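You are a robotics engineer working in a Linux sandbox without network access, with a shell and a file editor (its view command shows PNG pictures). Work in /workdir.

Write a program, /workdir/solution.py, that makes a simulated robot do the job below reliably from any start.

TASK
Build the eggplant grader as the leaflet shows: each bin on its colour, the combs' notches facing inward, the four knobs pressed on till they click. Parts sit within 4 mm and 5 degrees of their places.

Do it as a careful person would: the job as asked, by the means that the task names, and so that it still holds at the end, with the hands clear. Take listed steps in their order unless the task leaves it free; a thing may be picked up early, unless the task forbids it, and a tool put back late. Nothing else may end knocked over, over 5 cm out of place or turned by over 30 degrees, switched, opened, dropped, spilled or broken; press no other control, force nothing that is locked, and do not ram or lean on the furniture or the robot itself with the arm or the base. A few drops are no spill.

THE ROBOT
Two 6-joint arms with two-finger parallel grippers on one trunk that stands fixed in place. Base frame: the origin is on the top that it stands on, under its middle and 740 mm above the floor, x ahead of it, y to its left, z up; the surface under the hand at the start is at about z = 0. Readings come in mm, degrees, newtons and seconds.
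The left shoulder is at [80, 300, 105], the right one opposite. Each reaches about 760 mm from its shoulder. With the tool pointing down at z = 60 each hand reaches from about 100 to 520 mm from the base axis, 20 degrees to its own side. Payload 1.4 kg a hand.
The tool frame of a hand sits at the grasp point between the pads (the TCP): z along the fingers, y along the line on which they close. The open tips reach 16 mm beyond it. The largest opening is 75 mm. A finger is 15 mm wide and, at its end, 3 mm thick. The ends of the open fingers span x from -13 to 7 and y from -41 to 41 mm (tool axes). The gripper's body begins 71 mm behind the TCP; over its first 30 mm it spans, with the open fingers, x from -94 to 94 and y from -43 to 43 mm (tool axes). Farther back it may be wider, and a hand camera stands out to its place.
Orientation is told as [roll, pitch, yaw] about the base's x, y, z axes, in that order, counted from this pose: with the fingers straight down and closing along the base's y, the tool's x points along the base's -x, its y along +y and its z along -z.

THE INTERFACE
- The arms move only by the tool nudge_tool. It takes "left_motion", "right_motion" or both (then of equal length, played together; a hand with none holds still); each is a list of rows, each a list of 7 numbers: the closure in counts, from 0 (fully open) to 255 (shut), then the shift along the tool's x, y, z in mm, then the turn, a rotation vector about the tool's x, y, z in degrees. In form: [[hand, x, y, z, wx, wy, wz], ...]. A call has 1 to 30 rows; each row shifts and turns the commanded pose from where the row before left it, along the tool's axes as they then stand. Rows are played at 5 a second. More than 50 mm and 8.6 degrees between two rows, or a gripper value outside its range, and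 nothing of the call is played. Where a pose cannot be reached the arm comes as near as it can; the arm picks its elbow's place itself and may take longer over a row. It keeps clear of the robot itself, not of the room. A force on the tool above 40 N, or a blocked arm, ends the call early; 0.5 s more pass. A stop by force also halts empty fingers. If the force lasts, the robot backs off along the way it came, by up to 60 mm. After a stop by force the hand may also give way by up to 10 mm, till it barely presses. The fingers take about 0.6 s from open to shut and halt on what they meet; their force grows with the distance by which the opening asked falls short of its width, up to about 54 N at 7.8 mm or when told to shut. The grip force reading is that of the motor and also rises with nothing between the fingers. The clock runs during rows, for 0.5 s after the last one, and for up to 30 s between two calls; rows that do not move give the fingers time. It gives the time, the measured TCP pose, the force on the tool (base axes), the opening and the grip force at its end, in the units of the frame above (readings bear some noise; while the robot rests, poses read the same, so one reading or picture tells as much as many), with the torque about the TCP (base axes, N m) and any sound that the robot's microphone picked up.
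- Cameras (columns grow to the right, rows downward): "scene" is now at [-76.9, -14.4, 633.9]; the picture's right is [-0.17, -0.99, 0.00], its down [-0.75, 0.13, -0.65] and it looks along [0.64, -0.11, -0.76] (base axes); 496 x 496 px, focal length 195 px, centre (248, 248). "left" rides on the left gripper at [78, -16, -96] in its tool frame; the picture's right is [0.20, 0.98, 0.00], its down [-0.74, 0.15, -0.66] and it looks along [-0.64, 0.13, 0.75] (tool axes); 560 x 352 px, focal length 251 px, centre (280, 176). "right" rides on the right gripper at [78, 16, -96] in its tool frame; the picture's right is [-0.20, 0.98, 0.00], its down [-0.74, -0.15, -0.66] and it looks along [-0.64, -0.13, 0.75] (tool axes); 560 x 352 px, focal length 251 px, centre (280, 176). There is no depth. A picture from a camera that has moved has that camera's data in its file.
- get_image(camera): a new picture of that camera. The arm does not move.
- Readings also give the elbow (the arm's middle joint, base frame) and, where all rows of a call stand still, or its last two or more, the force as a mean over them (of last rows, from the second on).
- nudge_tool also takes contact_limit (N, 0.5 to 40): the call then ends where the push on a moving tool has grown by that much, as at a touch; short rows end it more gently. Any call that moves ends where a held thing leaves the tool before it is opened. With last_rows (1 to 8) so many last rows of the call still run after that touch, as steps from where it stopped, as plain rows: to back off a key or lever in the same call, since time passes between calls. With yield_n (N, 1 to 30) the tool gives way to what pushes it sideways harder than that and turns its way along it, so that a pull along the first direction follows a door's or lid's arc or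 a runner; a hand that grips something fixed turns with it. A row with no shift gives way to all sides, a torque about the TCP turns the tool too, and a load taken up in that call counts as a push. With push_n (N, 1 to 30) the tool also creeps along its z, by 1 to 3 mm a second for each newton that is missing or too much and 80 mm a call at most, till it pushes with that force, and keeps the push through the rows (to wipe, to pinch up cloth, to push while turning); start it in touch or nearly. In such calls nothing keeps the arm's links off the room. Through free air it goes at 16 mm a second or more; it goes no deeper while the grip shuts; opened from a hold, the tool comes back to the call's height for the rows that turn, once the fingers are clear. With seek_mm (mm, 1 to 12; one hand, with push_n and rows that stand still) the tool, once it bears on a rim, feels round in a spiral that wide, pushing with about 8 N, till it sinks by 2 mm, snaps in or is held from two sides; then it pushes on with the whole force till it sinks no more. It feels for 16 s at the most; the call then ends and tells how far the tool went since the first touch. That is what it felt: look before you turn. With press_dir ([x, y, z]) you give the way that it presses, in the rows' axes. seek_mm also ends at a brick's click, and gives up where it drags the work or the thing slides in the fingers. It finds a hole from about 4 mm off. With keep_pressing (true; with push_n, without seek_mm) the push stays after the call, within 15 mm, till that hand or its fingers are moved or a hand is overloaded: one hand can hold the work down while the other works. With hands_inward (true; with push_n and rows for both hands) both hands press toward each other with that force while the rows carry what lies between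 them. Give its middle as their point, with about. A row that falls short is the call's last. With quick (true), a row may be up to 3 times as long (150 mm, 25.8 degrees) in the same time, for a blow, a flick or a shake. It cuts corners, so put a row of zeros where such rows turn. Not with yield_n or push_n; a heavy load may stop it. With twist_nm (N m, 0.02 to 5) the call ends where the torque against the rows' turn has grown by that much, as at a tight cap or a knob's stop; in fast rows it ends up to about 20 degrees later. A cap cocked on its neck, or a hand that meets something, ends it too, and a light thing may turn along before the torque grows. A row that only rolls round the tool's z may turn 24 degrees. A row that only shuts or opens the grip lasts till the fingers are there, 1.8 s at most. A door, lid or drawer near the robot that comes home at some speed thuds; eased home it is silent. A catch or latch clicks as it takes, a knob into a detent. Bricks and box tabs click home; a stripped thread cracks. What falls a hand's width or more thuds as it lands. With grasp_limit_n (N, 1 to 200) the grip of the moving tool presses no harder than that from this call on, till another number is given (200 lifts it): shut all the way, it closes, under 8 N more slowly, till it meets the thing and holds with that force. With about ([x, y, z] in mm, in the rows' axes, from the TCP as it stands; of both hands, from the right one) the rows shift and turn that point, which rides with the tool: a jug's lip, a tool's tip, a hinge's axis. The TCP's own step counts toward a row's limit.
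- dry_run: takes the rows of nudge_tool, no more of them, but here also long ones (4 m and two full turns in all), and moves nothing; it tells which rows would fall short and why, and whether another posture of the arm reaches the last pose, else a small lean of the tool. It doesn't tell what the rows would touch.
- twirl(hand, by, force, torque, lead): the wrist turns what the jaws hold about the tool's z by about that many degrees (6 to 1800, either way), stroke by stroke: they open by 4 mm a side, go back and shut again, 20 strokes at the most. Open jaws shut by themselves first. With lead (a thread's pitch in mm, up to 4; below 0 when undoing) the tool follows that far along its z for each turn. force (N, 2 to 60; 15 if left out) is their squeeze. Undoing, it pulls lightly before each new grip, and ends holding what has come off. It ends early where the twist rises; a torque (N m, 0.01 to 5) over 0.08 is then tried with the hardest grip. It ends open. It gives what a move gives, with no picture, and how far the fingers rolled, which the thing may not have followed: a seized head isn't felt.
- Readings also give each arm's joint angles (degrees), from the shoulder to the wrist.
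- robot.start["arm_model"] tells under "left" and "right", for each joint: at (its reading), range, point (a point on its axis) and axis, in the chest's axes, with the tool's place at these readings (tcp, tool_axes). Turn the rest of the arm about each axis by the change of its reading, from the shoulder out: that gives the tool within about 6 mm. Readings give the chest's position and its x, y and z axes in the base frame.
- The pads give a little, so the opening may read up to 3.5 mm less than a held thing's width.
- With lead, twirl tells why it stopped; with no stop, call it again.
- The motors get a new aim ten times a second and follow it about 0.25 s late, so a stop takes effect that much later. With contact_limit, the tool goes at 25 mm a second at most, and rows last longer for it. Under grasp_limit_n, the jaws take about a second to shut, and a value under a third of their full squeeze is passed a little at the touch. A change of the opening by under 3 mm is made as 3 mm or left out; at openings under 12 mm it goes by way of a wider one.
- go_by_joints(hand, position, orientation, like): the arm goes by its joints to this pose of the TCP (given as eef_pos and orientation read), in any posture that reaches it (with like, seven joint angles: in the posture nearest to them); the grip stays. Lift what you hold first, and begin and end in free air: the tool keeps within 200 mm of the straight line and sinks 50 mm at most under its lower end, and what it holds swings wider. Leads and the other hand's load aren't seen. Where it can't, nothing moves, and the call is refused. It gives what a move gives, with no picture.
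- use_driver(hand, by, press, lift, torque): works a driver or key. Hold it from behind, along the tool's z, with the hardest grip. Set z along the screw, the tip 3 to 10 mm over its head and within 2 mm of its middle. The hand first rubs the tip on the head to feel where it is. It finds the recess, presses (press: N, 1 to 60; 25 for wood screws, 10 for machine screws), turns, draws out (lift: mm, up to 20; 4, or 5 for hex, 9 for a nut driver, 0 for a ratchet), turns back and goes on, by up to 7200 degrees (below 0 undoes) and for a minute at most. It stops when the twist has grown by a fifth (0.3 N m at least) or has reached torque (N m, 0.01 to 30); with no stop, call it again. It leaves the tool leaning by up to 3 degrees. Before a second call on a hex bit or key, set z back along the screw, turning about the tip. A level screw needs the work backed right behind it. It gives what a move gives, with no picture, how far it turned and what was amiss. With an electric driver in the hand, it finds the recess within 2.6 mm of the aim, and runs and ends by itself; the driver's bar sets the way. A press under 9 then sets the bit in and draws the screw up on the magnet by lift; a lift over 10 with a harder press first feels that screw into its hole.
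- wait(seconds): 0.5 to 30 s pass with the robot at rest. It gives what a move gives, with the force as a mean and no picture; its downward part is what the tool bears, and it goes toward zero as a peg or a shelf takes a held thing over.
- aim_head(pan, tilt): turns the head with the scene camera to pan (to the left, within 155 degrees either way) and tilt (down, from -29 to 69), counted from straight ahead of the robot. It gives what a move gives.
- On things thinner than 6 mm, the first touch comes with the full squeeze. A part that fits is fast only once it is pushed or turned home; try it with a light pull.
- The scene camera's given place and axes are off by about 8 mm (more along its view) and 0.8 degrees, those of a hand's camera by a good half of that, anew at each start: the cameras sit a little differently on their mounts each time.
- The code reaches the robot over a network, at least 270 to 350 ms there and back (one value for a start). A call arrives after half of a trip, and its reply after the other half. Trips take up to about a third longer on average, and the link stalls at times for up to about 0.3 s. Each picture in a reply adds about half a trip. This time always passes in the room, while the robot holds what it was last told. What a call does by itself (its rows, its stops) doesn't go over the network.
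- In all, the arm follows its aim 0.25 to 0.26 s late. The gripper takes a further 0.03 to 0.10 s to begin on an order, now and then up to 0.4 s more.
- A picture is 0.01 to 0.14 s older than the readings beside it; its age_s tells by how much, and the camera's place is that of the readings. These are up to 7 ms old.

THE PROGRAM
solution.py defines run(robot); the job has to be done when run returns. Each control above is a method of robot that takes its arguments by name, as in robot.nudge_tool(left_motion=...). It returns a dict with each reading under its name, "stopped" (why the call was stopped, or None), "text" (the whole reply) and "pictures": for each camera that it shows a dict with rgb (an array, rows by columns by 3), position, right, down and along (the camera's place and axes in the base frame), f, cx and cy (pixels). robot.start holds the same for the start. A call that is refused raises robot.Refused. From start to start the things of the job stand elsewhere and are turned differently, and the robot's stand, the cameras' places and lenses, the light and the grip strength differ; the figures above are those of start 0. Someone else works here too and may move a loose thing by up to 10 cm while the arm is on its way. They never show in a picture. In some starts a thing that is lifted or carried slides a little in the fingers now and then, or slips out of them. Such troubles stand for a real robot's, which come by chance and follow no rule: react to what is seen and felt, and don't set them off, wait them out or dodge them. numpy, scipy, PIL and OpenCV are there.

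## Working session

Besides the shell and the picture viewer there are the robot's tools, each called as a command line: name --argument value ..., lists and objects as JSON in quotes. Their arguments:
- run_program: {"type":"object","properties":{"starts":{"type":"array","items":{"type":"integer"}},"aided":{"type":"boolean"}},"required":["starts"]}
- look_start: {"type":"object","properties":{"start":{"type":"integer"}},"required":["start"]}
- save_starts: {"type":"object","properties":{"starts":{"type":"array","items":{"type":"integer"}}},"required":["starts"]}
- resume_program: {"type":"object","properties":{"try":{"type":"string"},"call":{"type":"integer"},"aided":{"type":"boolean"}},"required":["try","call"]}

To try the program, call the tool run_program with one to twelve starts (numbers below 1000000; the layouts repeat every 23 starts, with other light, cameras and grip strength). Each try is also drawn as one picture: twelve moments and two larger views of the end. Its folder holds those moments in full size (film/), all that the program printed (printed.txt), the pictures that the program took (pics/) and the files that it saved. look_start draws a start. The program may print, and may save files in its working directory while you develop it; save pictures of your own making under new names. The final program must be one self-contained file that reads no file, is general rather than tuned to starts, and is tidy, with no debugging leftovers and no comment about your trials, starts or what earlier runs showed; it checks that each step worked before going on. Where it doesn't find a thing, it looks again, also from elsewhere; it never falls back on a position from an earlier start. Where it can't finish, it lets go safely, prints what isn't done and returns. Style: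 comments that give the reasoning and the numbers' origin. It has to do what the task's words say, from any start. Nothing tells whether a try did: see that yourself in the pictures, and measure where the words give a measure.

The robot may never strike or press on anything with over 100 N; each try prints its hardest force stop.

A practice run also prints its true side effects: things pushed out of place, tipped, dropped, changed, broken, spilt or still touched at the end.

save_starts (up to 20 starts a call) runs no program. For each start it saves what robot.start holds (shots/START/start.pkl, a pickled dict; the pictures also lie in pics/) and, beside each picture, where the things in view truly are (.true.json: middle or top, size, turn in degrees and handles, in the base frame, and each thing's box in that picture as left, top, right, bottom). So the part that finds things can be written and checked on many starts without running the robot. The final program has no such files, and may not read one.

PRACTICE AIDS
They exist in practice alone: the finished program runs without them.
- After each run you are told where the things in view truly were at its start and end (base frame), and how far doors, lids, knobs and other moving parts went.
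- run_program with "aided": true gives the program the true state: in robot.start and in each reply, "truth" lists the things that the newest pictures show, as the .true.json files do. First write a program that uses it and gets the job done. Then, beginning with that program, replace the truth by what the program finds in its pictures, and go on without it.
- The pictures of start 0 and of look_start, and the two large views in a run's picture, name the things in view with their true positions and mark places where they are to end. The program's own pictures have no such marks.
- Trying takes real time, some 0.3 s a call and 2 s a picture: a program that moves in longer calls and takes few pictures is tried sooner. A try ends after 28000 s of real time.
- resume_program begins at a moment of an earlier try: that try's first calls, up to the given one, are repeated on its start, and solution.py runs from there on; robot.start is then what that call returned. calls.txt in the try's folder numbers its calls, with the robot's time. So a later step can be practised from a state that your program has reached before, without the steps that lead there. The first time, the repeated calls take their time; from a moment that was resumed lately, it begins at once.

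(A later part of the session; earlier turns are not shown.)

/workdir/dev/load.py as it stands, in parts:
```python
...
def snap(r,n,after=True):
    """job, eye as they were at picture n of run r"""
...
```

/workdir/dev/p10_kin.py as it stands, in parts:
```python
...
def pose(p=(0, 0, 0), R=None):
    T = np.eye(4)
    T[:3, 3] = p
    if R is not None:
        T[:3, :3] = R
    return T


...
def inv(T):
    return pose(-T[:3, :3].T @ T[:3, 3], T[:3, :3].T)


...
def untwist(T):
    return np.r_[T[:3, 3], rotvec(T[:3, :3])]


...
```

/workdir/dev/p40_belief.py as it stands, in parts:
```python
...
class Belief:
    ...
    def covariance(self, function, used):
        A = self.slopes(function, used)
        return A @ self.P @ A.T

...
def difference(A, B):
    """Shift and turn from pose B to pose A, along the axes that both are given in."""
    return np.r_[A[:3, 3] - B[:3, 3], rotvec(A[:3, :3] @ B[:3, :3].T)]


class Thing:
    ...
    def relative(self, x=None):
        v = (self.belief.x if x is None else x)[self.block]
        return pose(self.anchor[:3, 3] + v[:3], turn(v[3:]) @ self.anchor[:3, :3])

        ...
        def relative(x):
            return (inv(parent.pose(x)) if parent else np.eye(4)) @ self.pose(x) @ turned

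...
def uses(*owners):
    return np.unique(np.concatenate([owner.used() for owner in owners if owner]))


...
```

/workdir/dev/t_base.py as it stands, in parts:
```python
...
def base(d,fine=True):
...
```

```bash
cd /workdir; cat dev/p85_fitter.py dev/p90_job.py dev/debug.py dev/x_all.py dev/load.py dev/see.py dev/draw.py
```

```text
# ---------------------------------------------------------------------------
# Picking a part up and putting it into its seat
# ---------------------------------------------------------------------------

class Fitter:
    def __init__(self, world, planner, scout):
        self.world, self.planner, self.scout = world, planner, scout

    def install(self, part, seat):
        """Bring a part to its seat, by way of the table if it has to be taken anew."""
        banned = []
        for _ in range(8):
            move = self.planner.move(part, seat, banned)
            if not move:
                raise Mishap(f"the {part.name} cannot be taken to its place")
            if not self.pick(part, move):
                continue
            self.put(part, move.arm, move.seat)
            if move.seat is seat and self.sits(part, seat):
                return
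        raise Mishap(f"the {part.name} does not stay in its place")

    def sits(self, part, seat):
        miss = seat.miss(part.pose())
        return np.abs(miss[:, :2]).max() < 3 and np.abs(miss[:, 2]).max() < 2

    def pick(self, part, move):
        """Take a part and lift it.  False if it turned out to lie elsewhere."""
        world, scout, arm, grips = self.world, self.scout, move.arm, part.grips
        scout.rest(world.other(arm))
        arm.open_to(grips.wide)
        planned = part.pose()
        scout.travel(arm, arm.solve(backed(planned @ move.grasp)))
        for back in (22, 8):
            world.look(arm)
            shift, angle = gap(part.pose(), planned)
            if part.missed or shift > 12 or angle > 6 and part.period > 1:
                return False
            arm.go(backed(part.pose() @ move.grasp, back), step=6)
        arm.settle(part.pose() @ move.grasp, 1.0, tries=3)
        arm.open_to(0)
        if not -5 < arm.width - grips.width < 2:
            raise Mishap(f"the fingers missed the {part.name}")
        self._take_hold(arm, part, move)
        arm.go(self.planner.way_out(arm, arm.pose(), 30), step=6, free=False)
        world.look(arm)
        return True

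    def _take_hold(self, arm, part, move):
        """Believe that the part goes with the hand, squared up between the pads."""
        part.attach(arm, inv(move.alike))
        arm.held, grasp = part, move.alike @ move.grasp
        part.loosen([0.5, 3, 0.5, 2, 0.7, 2])

        def off(x):
            T = part.relative(x) @ grasp
            return np.r_[apply(T, PINCH * UP)[1] / 0.3, T[[0, 2], 1] / np.radians(0.7)]

        self.world.belief.require(off, part.block)

    def _tool_for(self, part, seat, offset):
        return seat.pose() @ offset @ inv(part.relative())

    def _post_watcher(self, arm, part, seat):
        """Bring the other hand's camera to where it best shows what the arm's own cannot."""
        watcher, planner = self.world.other(arm), self.planner
        now = arm.joints()
        home = self._tool_for(part, seat, np.eye(4))
        busy = [arm.balls()]
        for T in (home, backed(home)):
            with arm.imagined_at(np.where(np.isnan(arm.solve(T)), now, arm.solve(T))):
                busy.append(arm.balls())
        ends = apply(seat.pose(), seat.points) + (seat.depth if len(seat.points) == 1 else 0) * UP
        size = np.ptp(ends, axis=0).max()
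        views = np.concatenate([planner.views(watcher, target, (135 + 0.2 * size, 260 + 0.4 * size), others=np.concatenate(busy))
                                for target in (ends.mean(0), ends[0], ends[-1])])
        with arm.imagined_at(arm.solve(self._tool_for(part, seat, raised(seat.way_in()[0], 4)))):
            views = planner.best_view(watcher, self.world.random.permutation(views), part, seat.ends, arm)
        return [watcher] if self.scout.visit(watcher, views) else []

    def put(self, part, arm, seat):
        world = self.world
        way = seat.way_in()
        self.scout.travel(arm, arm.solve(self.planner.way_out(arm, self._tool_for(part, seat, way[0]), 14)))
        world.look(arm)
        eyes = self._post_watcher(arm, part, seat) if seat.parent else []
        for attempt in range(5):
            self._aim(part, arm, seat, eyes)
            if self._sink(part, arm, seat, eyes):
                break
        else:
            raise Mishap(f"the {part.name} does not go into its place")
        self._let_go(part, arm, seat)
        for eye in [arm] + eyes:
            world.look(eye)
        arm.go(self.planner.way_out(arm, arm.pose(), 0), free=False)

    def _aim(self, part, arm, seat, eyes):
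        """Bring the part right over its seat.

        It comes down by steps and is corrected on the way: a joint that keeps turning the same way
        keeps the same lag, while one that has to turn back sticks.
        """
        first = seat.way_in()[0]
        for count, height in enumerate((10, 6, 3.5, 2, 7, 4, 2, 7, 4, 2)):
            offset = raised(first, height)
            arm.go(self._tool_for(part, seat, offset), step=5)
            for eye in [arm] * (count % 2 == 0 or not eyes) + eyes:
                self.world.look(eye)
            miss = np.linalg.norm(seat.miss(part.pose(), offset)[:, :2], axis=1).max()
            if miss < (0.4 + 0.03 * count) * seat.play and (height < 5 or seat.play > 4):
                return

    def _sink(self, part, arm, seat, eyes):
        """Lower the part along its way in; false if it comes to stand on something.

        The arm gives about 1 mm to the newton, so a few millimetres at a time press only lightly.
        """
        way = seat.way_in()
        for offset in way[1:]:
            arm.go(self._tool_for(part, seat, offset), step=2.5, free=False)
            part.loosen(SLIP)
            self.world.look((eyes + [arm])[0])
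            if seat.miss(part.pose(), offset)[:, 2].max() > 2.5:
                return False
        return True

    def _let_go(self, part, arm, seat):
        arm.open_to(part.grips.loose)
        arm.held = None
        part.attach(seat.parent)
        part.loosen(spread(0.7, 0.7, 0.7, 0.4))
        if seat.T is not None:
            part.rests_at(seat.T[2, 3])
        arm.go(backed(arm.pose(), 30), step=6)


# ---------------------------------------------------------------------------
# The job
# ---------------------------------------------------------------------------

class Job:
    def __init__(self, robot):
        self.world = world = World(robot)
        self.planner = Planner(world)
        self.scout = Scout(world, self.planner)
        self.fitter = Fitter(world, self.planner, self.scout)

        def part(name, shape, grips, colour=None, **search):
            thing = world.add(name, shape, **search)
            thing.grips, thing.colour = grips, colour
            return thing

        # Big things come first: what is found is masked in the search for the rest.
        self.leaflet = world.add("leaflet", leaflet_shape(), grain=6, period=360)
        self.base = world.add("base", base_shape(), grain=6, period=360)
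        grips = bin_grips(bin_shape("red"))
        self.bins = [part(f"{colour} bin", bin_shape(colour), grips, colour, grain=5) for colour in CELLS]
        holder = world.add("comb holder", holder_shape(), period=360)
        self.combs = []
        for colour, T in (("green", flat(-27, 0, 0, HOLDER_FLOOR)), ("white", flat(27, 0, 180, HOLDER_FLOOR))):
            shape = comb_shape(colour)
            self.combs.append(part(f"{colour} comb", shape, comb_grips(shape, colour), colour))
            self.combs[-1].put(holder, T, [0.8, 2, 0.2, 0.2, 0.3, 0.4])
        rack = world.add("rod rest", rack_shape(), grain=3)
        grips = rod_grips(rod_shape())
        self.rods = [part("rod", rod_shape(), grips, grain=3) for _ in RACK_SLOTS]
        for rod, x in zip(self.rods, RACK_SLOTS):
            rod.put(rack, pose((x, 0, RACK_HEIGHT)), [0.7, 2, 0.2, 0.1, 0.1, 0.3])
        grips = keeper_grips(keeper_shape())
        self.keepers = [part("keeper bar", keeper_shape(), grips, grain=3.5) for _ in range(2)]
        grips = knob_grips(knob_shape())
        self.knobs = [part("knob", knob_shape(), grips, grain=2.5, period=1) for _ in range(4)]

    def prepare(self):
        world, scout = self.world, self.scout
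        for arm in world.arms:             # straight up and back from the table
            arm.run_through([np.r_[arm.joints()[0], REST[1:]]])
        scout.overview(0.62)
        for thing in (self.leaflet, self.base):
            if not thing.found():
                raise Mishap(f"the {thing.name} is not to be seen")
            thing.confirmed = True
        for arm in world.arms:
            scout.tune(arm, self.base)
        world.look(world.head)
        scout.survey()

    def build(self):
        fitter, base = self.fitter, self.base
        # Bins from the far end on: each is held by the wall that faces the cells still empty.
        store = np.mean([part.pose()[:3, 3] for part in self.bins], 0)
        for part in self.bins[::1 if apply(inv(base.pose()), store)[0] > 0 else -1]:
            ends = [((0, y, 0), base) for y in (-BIN_FOOT[1], BIN_FOOT[1])]
            fitter.install(part, Seat(base, flat(CELLS[part.colour], 0, 0, BOARD), 5.0, 1.5, ends, BIN_HEIGHT + 15))
        for part, side in zip(self.combs, (-1, 1)):
            # A little outward in the slot, to leave the rods room
            T = flat(side * (SLOT + 0.3), 0, 90 + 90 * side, BOARD)
            fitter.install(part, Seat(base, T, RAIL_TOP - BOARD, 1.4, [((0, y, 0), base) for y in (-104, 104)]))
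        seats = [RodSeat(base, self.combs, number) for number in range(4)]
        self.fill(seats, self.rods)
        self.fill([Seat(comb, pose(COMB_TOP[comb.colour] * UP), PIN_LENGTH, 0.9, [((0, y, 0), comb) for y in (-PIN, PIN)])
                   for comb in self.combs], self.keepers)
        self.fill([Seat(comb, pose((0, y, COMB_TOP[comb.colour] + KEEPER_HEIGHT)), PIN_LENGTH - KEEPER_HEIGHT, 0.9,
                        [((0, 0, 0), comb)]) for comb in self.combs for y in (-PIN, PIN)], self.knobs)

    def fill(self, seats, parts):
        """Put parts that are all alike into seats, the pair that is easiest to reach first."""
        seats, parts = list(seats), list(parts)
        while seats:
            ease = np.array([[self.planner.ease(part, part.pose(), seat) for seat in seats] for part in parts])
            rows, columns = linear_sum_assignment(np.minimum(ease, 20))
            k = ease[rows, columns].argmin()
            self.fitter.install(parts.pop(rows[k]), seats.pop(columns[k]))


# ===== development only =====
import pickle, time, os, traceback
np.set_printoptions(precision=1, suppress=True, linewidth=200)
exec(open('/workdir/dev/draw.py').read())
DBG = dict(n=0, calls=0, t0=time.time(), pics=0)
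def log(*a):
    print('[%d p%d %.0fs]' % (DBG['calls'], DBG['n'], time.time() - DBG['t0']), *a, file=DBG.setdefault('f', open('log.txt', 'a')), flush=True)
def state(w):
    own = w.things + w.arms
    return dict(x=w.belief.x.copy(), P=w.belief.P.copy(),
                things=[(own.index(t.parent) if t.parent else None, t.anchor, t.confirmed, t.missed) for t in w.things],
                arms=[dict({k: np.copy(getattr(a, k)) for k in ('read', 'moments', 'lead', 'lag', 'command', 'given_mount')}, width=a.width, closure=a.closure,
                           command_known=a.command_known, held=own.index(a.held) if a.held else None) for a in w.arms], head=w.head.picture.camera)
def set_state(w, s):
    own = w.things + w.arms
    w.belief.x, w.belief.P = s['x'].copy(), s['P'].copy()
    for t, (p, a, c, m) in zip(w.things, s['things']):
        t.parent, t.anchor, t.confirmed, t.missed = (None if p is None else own[p]), a, c, m
    for a, d in zip(w.arms, s['arms']):
        for k, v in d.items(): setattr(a, k, v)
        a.held = None if d['held'] is None else own[d['held']]
    w.head.picture.camera = s['head']
class Spy:
    def __init__(s, r): s.r = r; s.start = r.start; s.Refused = r.Refused
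    def __getattr__(s, name):
        def call(**k):
            DBG['calls'] += 1
            r = getattr(s.r, name)(**k); DBG['last'] = r
            if r.get('stopped') or 'out of reach' in r['text'] or r.get('sound'): log('CALL', name, r.get('stopped'), r.get('sound'), r['text'][:300].replace('\n', ' | '))
            return r
        return call
def wrap_method(cls, name, after=None, before=None):
    f = getattr(cls, name)
    def g(self, *a, **k):
        if before: before(self, *a, **k)
        r = f(self, *a, **k)
        if after: after(self, r, *a, **k)
        return r
    setattr(cls, name, g)
def _snap(w, r, eye):
    DBG['n'] += 1
    os.makedirs('snap', exist_ok=True)
    d = DBG['last']['pictures'][eye.name]
    pickle.dump(dict(state=state(w), eye=eye.name, pic=d, calls=DBG['calls']), open('snap/%03d.pkl' % DBG['n'], 'wb'))
def _after(w, eye):
    pickle.dump(state(w), open('snap/%03d_after.pkl' % DBG['n'], 'wb'))
def short(t): return t.name.replace(' ', '')[:7]
def _study(w, r, eye):
    _after(w, eye); log('  look', eye.name, ' '.join(short(t) for t in w.things if t.seen), 'MISSED ' + ' '.join(short(t) for t in w.things if t.missed) if any(t.missed for t in w.things) else '')
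def _find(w, r, eye, t, *a, **k):
    _after(w, eye)
    if r: log('  found', t.name, eye.name, '%.2f' % r, t.pose()[:3, 3], '%.0f' % yaw_of(t.pose()))
if not globals().get('OFFLINE'):
    wrap_method(World, 'snap', _snap)
    wrap_method(World, 'study', _study)
    wrap_method(World, 'find', _find)
    wrap_method(World, 'sight_fingers', lambda w, r, arm: (_after(w, arm), log('  fingers', arm.name, r, w.belief.x[arm.mount])))
    wrap_method(World, 'align', lambda w, r, eye, t: (_after(w, eye), log('  align', eye.name, '%.2f' % r, w.belief.x[eye.offset], t.pose()[:3, 3])))
    wrap_method(World, 'verify', lambda w, r, eye, t: r and (_after(w, eye), log('  confirmed', t.name, t.pose()[:3, 3], '%.0f' % yaw_of(t.pose()))))
    wrap_method(Planner, 'route', lambda p, r, arm, goal, *a: log('  route', arm.name, None if r is None else len(r), fk(arm.name, goal)[:3, 3]))
    wrap_method(Mishap, '__init__', lambda e, r, *a: log('MISHAP', *a))
def tool_info(T):
    return 'lean %.0f' % np.degrees(np.arccos(-T[2, 2]))
def _go(a, r, T, **k):
    d = difference(a.pose(), T)
    log('    go', a.name, r, 'err', d, 'F', a.force, 'w %.1f' % a.width)
def _miss(s, r, T, offset=np.eye(4)):
    log('   miss h=%.1f' % offset[2, 3], r.ravel())
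if not globals().get('OFFLINE'):
    wrap_method(Fitter, 'install', before=lambda f, part, seat: log('INSTALL', part.name, part.pose()[:3, 3], '->', seat.pose()[:3, 3]))
    wrap_method(Planner, 'move', lambda p, r, part, seat, *a: log(' move', None if not r else '%s cost %.1f %s %s grasp %s %s' % (r.arm.name, r.cost, 'direct' if r.seat is seat else 'via %s' % r.seat.T[:2, 3], tool_info(part.pose() @ r.grasp), apply(r.grasp, PINCH * UP), tool_info(r.seat.pose() @ r.alike @ r.grasp))))
    wrap_method(Arm, 'go', _go)
    wrap_method(Seat, 'miss', _miss)
    wrap_method(Fitter, '_take_hold', before=lambda f, arm, part, move: log('  held width %.1f' % arm.width, untwist(inv(arm.pose()) @ part.pose() @ move.grasp)))
    wrap_method(Fitter, '_sink', lambda f, r, *a: log('  sink', r))
    wrap_method(Fitter, 'sits', lambda f, r, part, seat: log(' SITS', part.name, r))
    wrap_method(Fitter, 'install', lambda f, r, part, seat: pickle.dump(state(f.world), open('after_%03d.pkl' % DBG['calls'], 'wb')))
def run(robot):
    job = Job(Spy(robot))
    try:
        job.prepare()
        pickle.dump(state(job.world), open('after_%03d.pkl' % DBG['calls'], 'wb'))
        job.build()
        for arm in job.world.arms: job.scout.rest(arm)
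    except Exception:
        print(traceback.format_exc()[-500:])
    print('calls', DBG['calls'], 'pics', DBG['n'], '%.0fs' % (time.time() - DBG['t0']))
import glob,pickle,json,sys,time
for f in sorted(glob.glob('/workdir/dev/p[0-9]*.py')): exec(compile(open(f).read(),f,'exec'))
OFFLINE=True;exec(open('/workdir/dev/debug.py').read())
np.set_printoptions(precision=2,suppress=True,linewidth=190)
class Fake:
    class Refused(Exception): pass
    def __init__(s,n): s.start=pickle.load(open(f'/workdir/shots/{n}/start.pkl','rb'))
def truth(n):
    out={}
    for c in ('scene','left','right'):
        for t in json.load(open(f'/workdir/shots/{n}/pics/000_{c}.true.json'))['things']: out[t['name'],tuple(t['centre'])]=t
    return list(out.values())
def run_dir(r): return glob.glob('/workdir/runs/%03d_start%s'%(int(str(r).split('_')[0]),str(r).split('_')[1] if '_' in str(r) else '*'))[0] if not str(r).startswith('/') else r
_J={}
def snap(r,n,after=True):
    """job, eye as they were at picture n of run r"""
    d=run_dir(r);s=pickle.load(open(d+'/snap/%03d.pkl'%n,'rb'))
    if 'j' not in _J: _J['j']=Job(Fake(0))
    j=_J['j'];w=j.world
    f=d+'/snap/%03d_after.pkl'%n
    st=pickle.load(open(f,'rb')) if after and os.path.exists(f) else s['state']
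    eye=w.head if s['eye']=='scene' else w.arms[HANDS.index(s['eye'])];eye.picture=Picture(s['pic']);set_state(w,st)
    return j,eye
# see.py run scale n[b][r][@x0,y0,x1,y1] ...   b: belief before the picture, r: raw
exec(open('/workdir/dev/load.py').read())
out=[];sc=float(sys.argv[2])
for a in sys.argv[3:]:
    a,_,crop=a.partition('@');j,eye=snap(sys.argv[1],int(a.strip('br')),'b' not in a)
    im=cv2.resize(eye.picture.rgb[...,::-1].astype(np.uint8),None,fx=sc,fy=sc,interpolation=cv2.INTER_CUBIC) if 'r' in a else overlay(j.world,eye,sc)
    if crop: c=(np.array(crop.split(','),float)*sc).astype(int);im=im[c[1]:c[3],c[0]:c[2]].copy()
    cv2.putText(im,a+eye.name,(3,14),0,.5,(0,255,255));out.append(im)
cv2.imwrite('/workdir/v/a.png',hcat(out,max(1,1900//out[0].shape[1])))
def hcat(ims,cols=99):
    h=max(i.shape[0] for i in ims);w=max(i.shape[1] for i in ims);cols=min(cols,len(ims))
    M=np.zeros(((len(ims)+cols-1)//cols*h,cols*w,3),np.uint8)
    for k,i in enumerate(ims): M[k//cols*h:k//cols*h+i.shape[0],k%cols*w:k%cols*w+i.shape[1]]=i
    return M
def overlay(world,eye,scale=2,balls=False):
    picture=eye.picture;known=world.known();C=eye.camera()
    im=cv2.resize(picture.rgb[...,::-1].astype(np.uint8),None,fx=scale,fy=scale,interpolation=cv2.INTER_CUBIC)
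    want=[i for i,t in enumerate(known) if t.shape.edges]
    if not want: return im
    m=Matches(picture,list(zip(world._shapes(),inv(C)@world._poses())),want,world._blinds(eye));m.search(4)
    aim,sure=m.assign(np.zeros(len(m.pixels)),np.ones(len(m.pixels)))
    for p,a,w in zip(m.pixels,m.across,sure):
        t=np.array([a[1],-a[0]])*1.1
        ends=[tuple(np.round(((p+k*t+0.5)*scale-0.5)*16).astype(int)) for k in (-1,1)]
        cv2.line(im,*ends,(0,255,0) if w>0.5 else (255,0,255),1,cv2.LINE_AA,4)
    if balls:
        for b in world._blinds(eye):
            if b[2]>b[3]: cv2.polylines(im,[picture.silhouette(b[:3]+b[3]*BALL_CORNERS)*scale],True,(0,200,255))
    return im
```

```bash
cd /workdir; ls runs runs/011_start0 runs/011_start0/film; tail -70 runs/011_start0/log.txt; tail -30 runs/011_start0/calls.txt | cut -c1-200
```

```text
runs:
002_start1
004_start0
005_start0
006_start9
007_start9
008_start0
009_start0
009_start9
010_start0
011_start0

runs/011_start0:
after_061.pkl
calls.txt
film
film.png
log.txt
pics
printed.txt
snap
solution.py

runs/011_start0/film:
00_0s.png
01_19s.png
02_35s.png
03_51s.png
04_80s.png
05_104s.png
06_126s.png
07_153s.png
08_188s.png
09_212s.png
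10_252s.png
11_292s.png
[95 p36 180s]     go right True err [ 0.7  1.9  0.2 -0.   0.2  0.1] F [ 1.1  0.7 -0.8] w 2.0
[96 p37 181s]   look right leaflet base yellowb combhol whiteco rod rod rod rod knob knob knob 
[97 p38 183s]   look left leaflet base yellowb combhol greenco whiteco keeperb keeperb 
[97 p38 183s]    miss h=15.0 [ 0.9  1.6 -0.1  0.9  2.   1. ]
[98 p38 184s]     go right True err [ 0.   0.4 -0.2 -0.  -0.1  0.2] F [-0.4  0.5 -1.4] w 2.0
[99 p39 185s]   look left leaflet base yellowb combhol greenco whiteco keeperb keeperb 
[99 p39 185s]    miss h=11.0 [-0.7  0.8 -0.3 -0.7  1.2 -0.3]
[100 p39 187s]     go right True err [ 0.1 -0.3 -0.6 -0.2  0.1 -0.2] F [-0.1  0.3  0. ] w 2.0
[101 p40 188s]   look right leaflet base yellowb combhol whiteco rod rod rod rod knob knob 
[102 p41 189s]   look left leaflet base yellowb combhol greenco whiteco keeperb keeperb 
[102 p41 189s]    miss h=8.5 [-0.4 -0.2 -0.2 -0.4 -0.   0.4]
[103 p41 191s]     go right True err [-0.6 -0.6  3.2  0.1  0.2  0.1] F [0.8 0.2 2.5] w 2.0
[104 p42 192s]   look left leaflet base yellowb combhol greenco whiteco keeperb keeperb 
[104 p42 192s]    miss h=-1.0 [-1.4 -0.1  4.5 -1.4 -0.3  3.6]
[104 p42 192s]   sink False
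[105 p42 194s]     go right True err [-0.8 -0.8 -1.3 -0.   0.  -0.1] F [ 0.9  0.3 -0.7] w 2.0
[106 p43 196s]   look right leaflet base yellowb combhol whiteco rod rod rod rod knob knob 
[107 p44 197s]   look left leaflet base yellowb combhol greenco whiteco keeperb keeperb 
[107 p44 197s]    miss h=15.0 [-0.5 -1.3 -2.5 -0.5 -0.8 -1.6]
[108 p44 199s]     go right True err [ 0.2 -0.2  1.8  0.1 -0.1 -0.1] F [-1.2 -1.4 -0.7] w 2.0
[109 p45 199s]   look left leaflet base yellowb combhol greenco whiteco keeperb keeperb 
[109 p45 199s]    miss h=11.0 [-0.1 -0.1  2.  -0.1 -0.4  1.6]
[110 p45 201s]     go right True err [-0.7 -0.4 -0.3 -0.3  0.1  0.2] F [-0.3 -0.5 -0.4] w 2.0
[111 p46 202s]   look right leaflet base yellowb combhol whiteco rod rod rod rod knob knob 
[112 p47 204s]   look left leaflet base yellowb combhol greenco whiteco keeperb keeperb 
[112 p47 204s]    miss h=8.5 [-0.2 -1.2 -0.  -0.2 -0.6  0.1]
[113 p47 205s]     go right True err [-0.6 -0.3 -1.6  0.2  0.2 -0. ] F [-0.7 -0.5 -0.3] w 2.0
[114 p48 206s]   look left leaflet base yellowb combhol greenco whiteco keeperb keeperb 
[114 p48 206s]    miss h=7.0 [-0.9  0.2 -1.  -0.9  0.1 -1.7]
[115 p48 208s]     go right True err [-0.5 -0.3 -0.5  0.  -0.1  0. ] F [-0.1 -0.2 -0.7] w 2.0
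[116 p49 209s]   look right leaflet base yellowb combhol whiteco rod rod rod rod knob knob 
[117 p50 210s]   look left leaflet base yellowb combhol greenco whiteco keeperb keeperb 
[117 p50 210s]    miss h=12.0 [-0.4 -0.9 -0.8 -0.4 -0.8 -0.3]
[118 p50 212s]     go right True err [ 1.5  1.   1.5  0.4 -0.5  0. ] F [ 0.5  0.1 -0.4] w 2.0
[119 p51 213s]   look left leaflet base yellowb combhol greenco whiteco keeperb keeperb 
[119 p51 213s]    miss h=9.0 [1.6 1.2 1.2 1.7 1.1 2. ]
[120 p51 215s]     go right True err [ 0.2  0.2 -0.7 -0.3  0.2  0. ] F [-0.4  0.1  0.4] w 2.0
[121 p52 216s]   look right leaflet base yellowb combhol whiteco rod rod rod rod knob knob 
[122 p53 217s]   look left leaflet base yellowb combhol greenco whiteco keeperb keeperb 
[122 p53 217s]    miss h=7.0 [ 0.3 -0.4 -0.3  0.3 -0.3 -0.5]
[123 p53 219s]     go right True err [-1.4  0.3  2.8  0.2  0.4 -0. ] F [1.5 1.2 2.6] w 2.0
[124 p54 220s]   look left leaflet base yellowb combhol greenco whiteco keeperb keeperb 
[124 p54 220s]    miss h=-1.0 [-2.1  0.9  4.5 -2.1  0.6  2.8]
[124 p54 220s]   sink False
[125 p54 223s]     go right True err [-0.7 -0.1 -0.3 -0.   0.4  0.1] F [0.4 0.1 0.2] w 2.0
[126 p55 224s]   look right leaflet base yellowb combhol whiteco rod rod rod rod knob knob 
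[127 p56 225s]   look left leaflet base yellowb combhol greenco whiteco keeperb keeperb 
[127 p56 225s]    miss h=15.0 [-1.1 -0.6 -1.  -1.1  0.1 -1.1]
[128 p56 227s]     go right True err [-0.4 -0.6 -0.7 -0.  -0.  -0. ] F [0.  0.4 0.2] w 2.0
[129 p57 228s]   look left leaflet base yellowb combhol greenco whiteco keeperb keeperb 
[129 p57 228s]    miss h=11.0 [-0.9 -0.3 -0.5 -0.9 -0.4 -1. ]
[130 p57 229s]     go right True err [ 0.1 -0.9  0.  -0.2 -0.2  0. ] F [ 0.4  0.3 -1.3] w 2.0
[131 p58 230s]   look right leaflet base yellowb combhol whiteco rod rod rod rod knob knob 
[132 p59 232s]   look left leaflet base yellowb combhol greenco whiteco keeperb keeperb 
[132 p59 232s]    miss h=8.5 [ 0.5 -1.4 -0.1  0.5 -1.3  0.6]
[133 p59 233s]     go right True err [-0.2 -0.5 -0.8 -0.5  0.1  0.1] F [ 0.7  0.1 -1. ] w 2.0
[134 p60 234s]   look left leaflet base yellowb combhol greenco whiteco keeperb keeperb 
[134 p60 234s]    miss h=7.0 [-0.  -1.3 -0.7 -0.  -1.4 -1.1]
[135 p60 236s]     go right True err [ 0.1  0.7  1.5  0.1  0.  -0. ] F [-0.2 -0.3 -0.8] w 2.0
[136 p61 237s]   look right leaflet base yellowb combhol whiteco rod rod rod rod knob knob 
[137 p62 238s]   look left leaflet base yellowb combhol greenco whiteco keeperb keeperb 
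[137 p62 238s]    miss h=12.0 [0.1 0.5 1.4 0.1 0.5 1.5]
[138 p62 240s]     go right True err [ 0.3 -0.4 -0.7  0.  -0.1 -0.1] F [0.  0.1 0.1] w 2.0
[139 p63 241s]   look left leaflet base yellowb combhol greenco whiteco keeperb keeperb 
[139 p63 241s]    miss h=9.0 [-0.3  0.2 -0.6 -0.3  0.1 -0.8]
[140 p63 243s]     go right True err [ 0.5  1.   3.4  0.3 -0.1  0.1] F [1.2 0.3 1. ] w 2.0
[141 p64 244s]   look left leaflet base yellowb combhol greenco whiteco keeperb keeperb 
[141 p64 244s]    miss h=-1.0 [0.1 1.1 4.4 0.1 0.6 2. ]
[141 p64 244s]   sink False
[141 p64 244s] MISHAP the yellow bin does not go into its place
112 260.9 s get_image
113 262.7 s nudge_tool
114 263.1 s get_image
115 265.0 s nudge_tool
116 265.3 s get_image
117 266.2 s get_image
118 267.9 s nudge_tool
119 268.2 s get_image
120 270.1 s nudge_tool
121 270.5 s get_image
122 271.3 s get_image
123 273.7 s nudge_tool
124 274.0 s get_image
125 276.2 s nudge_tool
126 276.5 s get_image
127 277.4 s get_image
128 279.1 s nudge_tool
129 279.4 s get_image
130 281.2 s nudge_tool
131 281.5 s get_image
132 282.3 s get_image
133 284.0 s nudge_tool
134 284.3 s get_image
135 286.3 s nudge_tool
136 286.6 s get_image
137 287.4 s get_image
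138 289.1 s nudge_tool
139 289.4 s get_image
140 291.8 s nudge_tool
141 292.1 s get_image
```

View /workdir/start0/pics/000_scene.png

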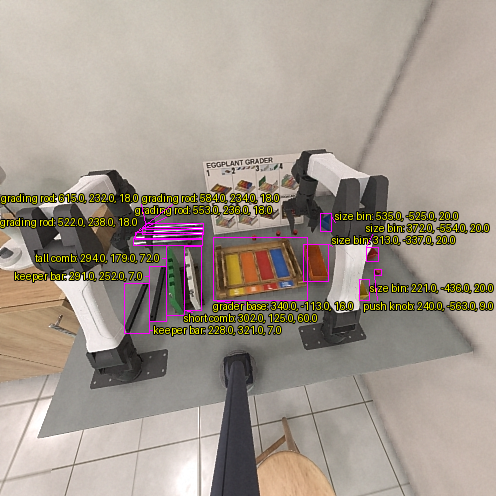

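```bash
cd /workdir; python3 dev/see.py 11 1.65 61 61r 64 64r; python3 - <<'E'
import cv2
im=cv2.imread('/workdir/v/a.png');print(im.shape)
E
```

```text
(1162, 1848, 3)
```

View /workdir/v/a.png

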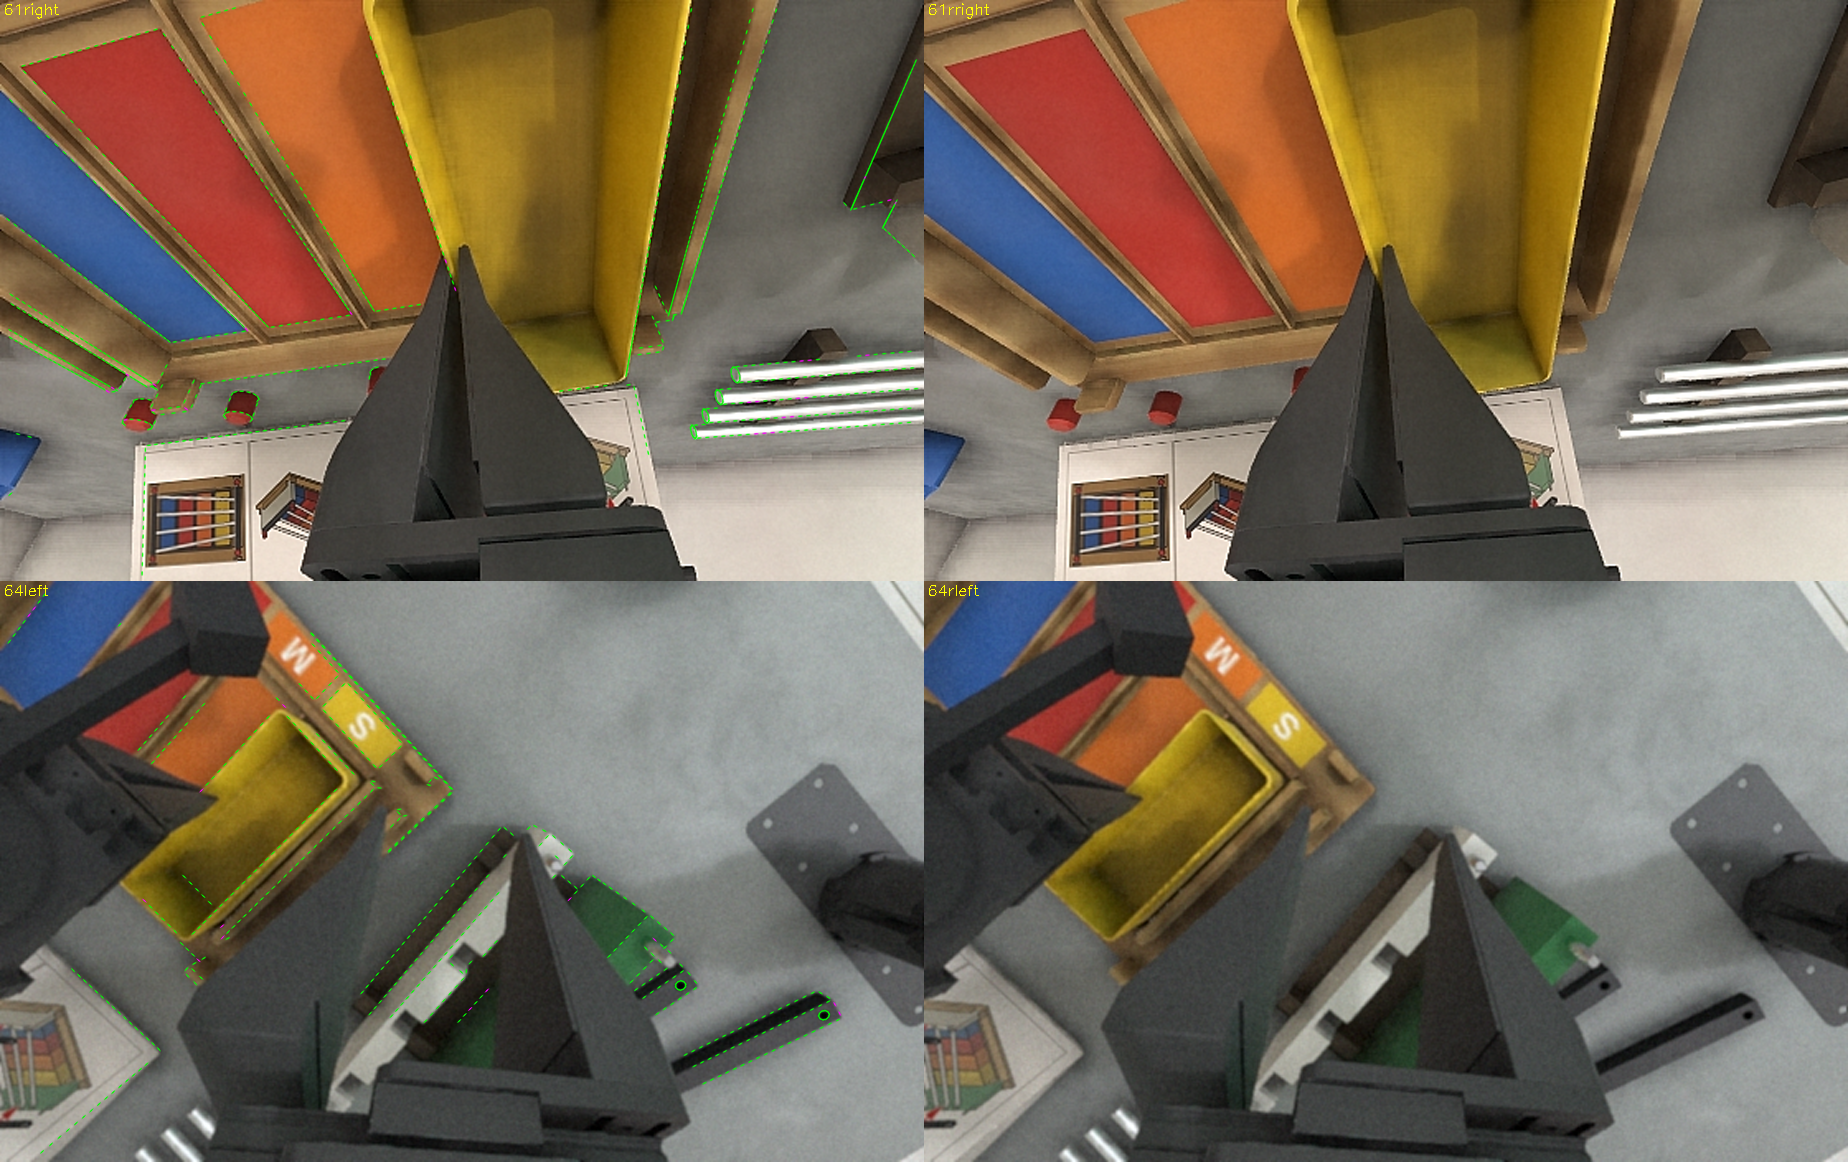

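```bash
cd /workdir; grep -n -B12 -A14 "held width" runs/011_start0/log.txt | cut -c1-220; cat > /tmp/t1.py <<'E'
exec(open('/workdir/dev/load.py').read())
for n in range(27,65):
    j,eye=snap(11,n);b=j.bins[0];w=j.world
    T=inv(j.base.pose())@b.pose()
    P=w.belief.covariance(lambda x:difference(inv(j.base.pose(x))@b.pose(x),T),uses(b,j.base))
    R=b.relative()
    print(n,eye.name,untwist(T),np.sqrt(np.diag(P)),'| bin x in tool',R[:3,0]*57.3, untwist(inv(R))[:3])
E
python3 /tmp/t1.py
```

```text
61-[59 p19 117s]   route right 1 [ 517.8 -148.3  118.9]
62-[61 p20 120s]   look right leaflet base knob knob 
63-[61 p20 120s]   confirmed knob [ 482.7 -116.6   -0. ] -0
64-[61 p20 120s]   confirmed knob [ 494.6 -227.1    0. ] 0
65-[61 p20 120s] INSTALL yellow bin [ 225.8 -431.1    0.1] -> [329.  -13.1  11.9]
66-[61 p20 120s]  move right cost 0.0 direct lean 8 grasp [-26.2   0.   30. ] lean 8
67-[62 p20 121s]   route right 1 [ 216.2 -459.3   79.9]
68-[64 p21 125s]   look right leaflet base yellowb orangeb redbin knob knob 
69-[65 p21 126s]     go right True err [-0.2 -0.4 -1.   0.1  0.3 -0.1] F [-0.2  0.  -0.7] w 24.4
70-[66 p22 127s]   look right leaflet base yellowb orangeb redbin knob knob 
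71-[67 p22 129s]     go right True err [ 1.   0.4  0.2  0.1 -0.1  0.2] F [-0.3  0.2  1.6] w 24.4
72-[68 p22 130s]     go right True err [ 0.2  0.5 -0.5  0.1  0.2  0.1] F [0.3 0.7 0.8] w 24.4
73:[69 p22 131s]   held width 2.2 [ 0.4 -0.1 -1.   0.1 -0.1  0.1]
74-[70 p22 133s]     go right True err [-0.1 -0.5  0.  -0.2 -0.1 -0. ] F [ 1.1  0.  -1.3] w 2.2
75-[71 p23 134s]   look right leaflet base yellowb orangeb redbin knob knob 
76-[71 p23 134s]   route right 2 [330.1 -39.2  86.3]
77-[73 p24 142s]   look right leaflet base yellowb combhol whiteco rod rod rod rod knob knob knob 
78-[73 p24 143s]   route left 1 [216.6  82.8 172.6]
79-[75 p24 151s]     go right True err [-0.  -0.6 -1.  -0.   0.3 -0.1] F [0.3 0.7 0. ] w 2.0
80-[76 p25 152s]   look right leaflet base yellowb combhol whiteco rod rod rod rod knob knob 
81-[77 p26 153s]   look left leaflet base yellowb combhol greenco whiteco keeperb keeperb 
82-[77 p26 153s]    miss h=15.0 [-1.8  0.7 -2.  -1.8  0.8 -0.8]
83-[78 p26 155s]     go right True err [-0.4 -0.7 -0.1 -0.  -0.1  0. ] F [-0.9 -1.3 -0.3] w 2.0
84-[79 p27 156s]   look left leaflet base yellowb combhol greenco whiteco keeperb keeperb 
85-[79 p27 156s]    miss h=11.0 [-0.4 -0.2 -0.4 -0.4 -0.2  0. ]
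86-[80 p27 158s]     go right True err [-0.5  0.9  0.1  0.3 -0.1  0. ] F [-1.2 -1.5  0.1] w 2.0
87-[81 p28 159s]   look right leaflet base yellowb combhol whiteco rod rod rod rod knob knob 
27 left [-90.86  -0.46  22.79   0.18   0.68   0.  ] [0.27 0.21 0.29 0.15 0.33 0.12] | bin x in tool [ -0.1  -57.28  -1.43] [26.55  1.36 42.02]
28 right [-91.2    0.12  20.83   0.04   0.2   -0.09] [0.19 0.22 0.16 0.13 0.32 0.07] | bin x in tool [ -0.14 -57.28  -1.47] [26.55  1.45 42.03]
29 left [-91.27   0.14  20.79   0.07   0.31  -0.08] [0.17 0.16 0.14 0.12 0.28 0.07] | bin x in tool [ -0.13 -57.28  -1.36] [26.54  1.45 42.11]
30 left [-91.22   0.57  13.93   0.81   0.43  -0.09] [0.38 0.35 0.59 0.33 0.33 0.19] | bin x in tool [ -0.1  -57.29  -1.17] [26.44  2.01 41.68]
31 right [-91.69  -1.42  26.93  -0.43   0.07   0.02] [0.18 0.39 0.19 0.18 0.3  0.1 ] | bin x in tool [ -0.11 -57.29  -1.23] [26.47  2.17 42.11]
32 left [-91.88  -0.75  26.8   -0.45   0.38   0.01] [0.16 0.18 0.16 0.14 0.26 0.09] | bin x in tool [ -0.07 -57.29  -0.93] [26.42  1.51 42.38]
33 left [-89.98  -0.    23.01  -0.18   0.01  -0.09] [0.23 0.21 0.27 0.15 0.23 0.11] | bin x in tool [ -0.08 -57.29  -0.8 ] [26.39  1.57 42.41]
34 right [-90.55  -0.33  20.62  -0.23   0.    -0.11] [0.15 0.2  0.15 0.13 0.23 0.08] | bin x in tool [ -0.09 -57.29  -0.85] [26.41  1.59 42.42]
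35 left [-90.54  -0.23  20.64  -0.18  -0.01  -0.1 ] [0.14 0.15 0.14 0.11 0.22 0.07] | bin x in tool [ -0.1  -57.29  -0.86] [26.42  1.53 42.4 ]
36 left [-91.33   1.4   12.82  -1.92   0.34  -0.43] [0.38 0.33 0.63 0.26 0.29 0.19] | bin x in tool [  0.11 -57.29  -0.79] [26.37 -0.29 42.89]
37 right [-92.7    1.02  27.45   0.51  -0.16   0.23] [0.16 0.37 0.19 0.16 0.25 0.1 ] | bin x in tool [ -0.09 -57.29  -0.85] [26.5  -0.49 42.71]
38 left [-92.79   0.97  27.45   0.4    0.03   0.14] [0.14 0.19 0.16 0.13 0.23 0.09] | bin x in tool [  0.02 -57.3   -0.68] [26.43 -0.47 42.78]
39 left [-92.08  -0.63  22.69  -0.01   0.14   0.16] [0.24 0.21 0.28 0.15 0.22 0.12] | bin x in tool [  0.09 -57.3   -0.55] [26.38 -0.44 42.85]
40 right [-90.9   -0.43  20.6    0.28  -0.15   0.09] [0.14 0.2  0.14 0.13 0.21 0.08] | bin x in tool [  0.04 -57.3   -0.54] [26.39 -0.29 42.77]
41 left [-90.95  -0.36  20.59   0.22  -0.05   0.06] [0.13 0.15 0.13 0.11 0.2  0.07] | bin x in tool [  0.08 -57.3   -0.44] [26.36 -0.38 42.82]
42 left [-90.94  -1.46  15.08  -0.34   0.29  -0.09] [0.35 0.34 0.56 0.32 0.28 0.18] | bin x in tool [  0.3  -57.3   -0.36] [26.3   0.06 42.2 ]
43 right [-89.97  -0.79  24.99   0.61  -0.12   0.25] [0.15 0.36 0.18 0.17 0.24 0.1 ] | bin x in tool [ -0.02 -57.3   -0.39] [26.36  0.23 42.87]
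44 left [-90.03  -0.54  24.95   0.38  -0.02   0.22] [0.13 0.19 0.16 0.14 0.21 0.09] | bin x in tool [  0.03 -57.3   -0.29] [26.33 -0.16 42.96]
45 left [-90.81  -0.12  24.79  -0.13   0.14  -0.15] [0.21 0.2  0.25 0.14 0.2  0.11] | bin x in tool [  0.09 -57.3   -0.22] [26.3  -0.13 42.95]
46 right [-90.13  -0.38  20.51   0.14  -0.25   0.24] [0.13 0.2  0.14 0.12 0.19 0.07] | bin x in tool [  0.01 -57.3   -0.24] [26.34 -0.09 42.99]
47 left [-90.16  -0.27  20.53   0.05  -0.2    0.22] [0.12 0.15 0.13 0.11 0.18 0.07] | bin x in tool [  0.04 -57.3   -0.19] [26.32 -0.25 43.  ]
48 left [-91.2   -0.91  17.61  -0.28   0.23  -0.05] [0.22 0.2  0.25 0.14 0.18 0.1 ] | bin x in tool [  0.06 -57.3   -0.17] [26.31 -0.24 42.97]
49 right [-90.21  -0.52  23.45   0.28  -0.08   0.05] [0.12 0.19 0.14 0.13 0.17 0.07] | bin x in tool [  0.01 -57.3   -0.19] [26.33 -0.15 43.03]
50 left [-90.22  -0.44  23.47   0.19  -0.05   0.03] [0.11 0.14 0.13 0.11 0.16 0.06] | bin x in tool [  0.03 -57.3   -0.16] [26.32 -0.28 43.02]
51 left [-92.14   1.7   22.62   0.33   0.43  -0.03] [0.22 0.19 0.25 0.14 0.17 0.1 ] | bin x in tool [  0.05 -57.3   -0.13] [26.3  -0.3  43.03]
52 right [-90.69   0.31  18.58   0.03  -0.27   0.03] [0.11 0.18 0.13 0.12 0.16 0.06] | bin x in tool [  0.01 -57.3   -0.15] [26.32 -0.23 43.06]
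53 left [-90.69   0.31  18.61  -0.05  -0.24   0.02] [0.1  0.14 0.12 0.11 0.15 0.06] | bin x in tool [  0.02 -57.3   -0.12] [26.31 -0.27 43.05]
54 left [-91.89  -2.12  14.66  -0.69   0.32  -0.15] [0.33 0.34 0.56 0.31 0.25 0.18] | bin x in tool [  0.17 -57.3   -0.09] [26.29 -0.13 42.4 ]
55 right [-90.83  -1.36  25.94   0.13  -0.08   0.32] [0.13 0.37 0.18 0.16 0.21 0.1 ] | bin x in tool [ -0.07 -57.3   -0.15] [26.36  0.02 43.1 ]
56 left [-90.84  -1.12  25.92  -0.04  -0.09   0.29] [0.12 0.18 0.15 0.13 0.19 0.09] | bin x in tool [ -0.04 -57.3   -0.16] [26.36 -0.34 43.11]
57 left [-90.76  -0.95  22.29  -0.19   0.03  -0.04] [0.22 0.2  0.27 0.14 0.19 0.11] | bin x in tool [ -0.   -57.3   -0.14] [26.34 -0.37 43.06]
58 right [-89.69   0.46  20.77   0.37  -0.37   0.05] [0.12 0.2  0.14 0.12 0.18 0.07] | bin x in tool [ -0.05 -57.3   -0.15] [26.37 -0.32 43.12]
59 left [-89.7    0.48  20.78   0.28  -0.33   0.02] [0.11 0.15 0.13 0.11 0.17 0.07] | bin x in tool [ -0.02 -57.3   -0.12] [26.36 -0.4  43.13]
60 left [-89.73  -0.06  18.09  -0.18  -0.42  -0.04] [0.2  0.19 0.23 0.13 0.17 0.1 ] | bin x in tool [  0.01 -57.3   -0.09] [26.33 -0.35 43.08]
61 right [-91.53   0.16  25.45   0.15   0.     0.03] [0.11 0.19 0.14 0.12 0.16 0.06] | bin x in tool [ -0.03 -57.3   -0.1 ] [26.35 -0.28 43.14]
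62 left [-91.56   0.13  25.42   0.05  -0.     0.  ] [0.1  0.14 0.12 0.11 0.16 0.06] | bin x in tool [ -0.02 -57.3   -0.1 ] [26.35 -0.3  43.16]
63 left [-91.17  -0.26  20.27  -0.08   0.05  -0.03] [0.21 0.2  0.27 0.14 0.16 0.1 ] | bin x in tool [ -0.01 -57.3   -0.09] [26.35 -0.34 43.16]
64 left [-91.93   0.1   14.22  -0.96   0.32  -0.2 ] [0.35 0.32 0.6  0.26 0.25 0.18] | bin x in tool [  0.17 -57.3   -0.05] [26.3  -0.44 43.44]
```

```bash
cd /workdir; python3 dev/see.py 11 3.3 29r 30r 31r 32r; python3 mont.py 2>&1 | tail -2; cat mont.py; cat shots/0/pics/000_scene.true.json | head -c 900
```

```text
        ~~~~~~~~^^^
IndexError: list index out of range
import sys,cv2,numpy as np
# usage: mont.py out cols scale files...
out=sys.argv[1];cols=int(sys.argv[2]);sc=float(sys.argv[3]);fs=sys.argv[4:]
ims=[]
for f in fs:
    crop=None
    if '@' in f:
        f,c=f.split('@');crop=list(map(int,c.split(',')))
    im=cv2.imread(f)
    if crop: im=im[crop[1]:crop[3],crop[0]:crop[2]]
    im=cv2.resize(im,None,fx=sc,fy=sc,interpolation=cv2.INTER_CUBIC if sc>1 else cv2.INTER_AREA)
    cv2.putText(im,'/'.join(f.split('/')[-3:]).replace('pics/','').replace('.png',''),(3,12),0,0.42,(0,255,255),1)
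    ims.append(im)
h=max(i.shape[0] for i in ims);w=max(i.shape[1] for i in ims)
rows=(len(ims)+cols-1)//cols
M=np.zeros((rows*h,cols*w,3),np.uint8)
for k,i in enumerate(ims): M[k//cols*h:k//cols*h+i.shape[0],k%cols*w:k%cols*w+i.shape[1]]=i
cv2.imwrite(out,M)
{"time_s": 0.0, "things": [{"name": "grader base", "centre": [340.0, -113.0, 16.0], "size": [326.0, 228.0, 32.0], "yaw": -90.0, "tilt": 0, "foot_top_z": [0.0, 32.0], "box": [213, 237, 307, 300]}, {"name": "size bin", "centre": [221.0, -436.0, 20.0], "size": [56.0, 151.0, 40.0], "yaw": 83.0, "tilt": 0, "foot_top_z": [0.0, 40.0], "box": [359, 279, 369, 300]}, {"name": "size bin", "centre": [313.0, -337.0, 20.0], "size": [56.0, 151.0, 40.0], "yaw": -99.0, "tilt": 0, "foot_top_z": [0.0, 40.0], "box": [303, 244, 328, 281]}, {"name": "size bin", "centre": [372.0, -554.0, 20.0], "size": [56.0, 151.0, 40.0], "yaw": -86.0, "tilt": 0, "foot_top_z": [0.0, 40.0], "box": [366, 247, 378, 261]}, {"name": "size bin", "centre": [535.0, -525.0, 20.0], "size": [56.0, 151.0, 40.0], "yaw": 28.0, "tilt": 0, "foot_top_z": [0.0, 40.0], "box": [320, 213, 331, 231]}, {"name": "tall comb", "centre": [294.0, 179.0,
```

```bash
cd /workdir; python3 dev/see.py 11 4.5 21r@100,0,520,230 22r@100,0,520,230 23r@100,0,520,230 
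```

```text
(no output)
```

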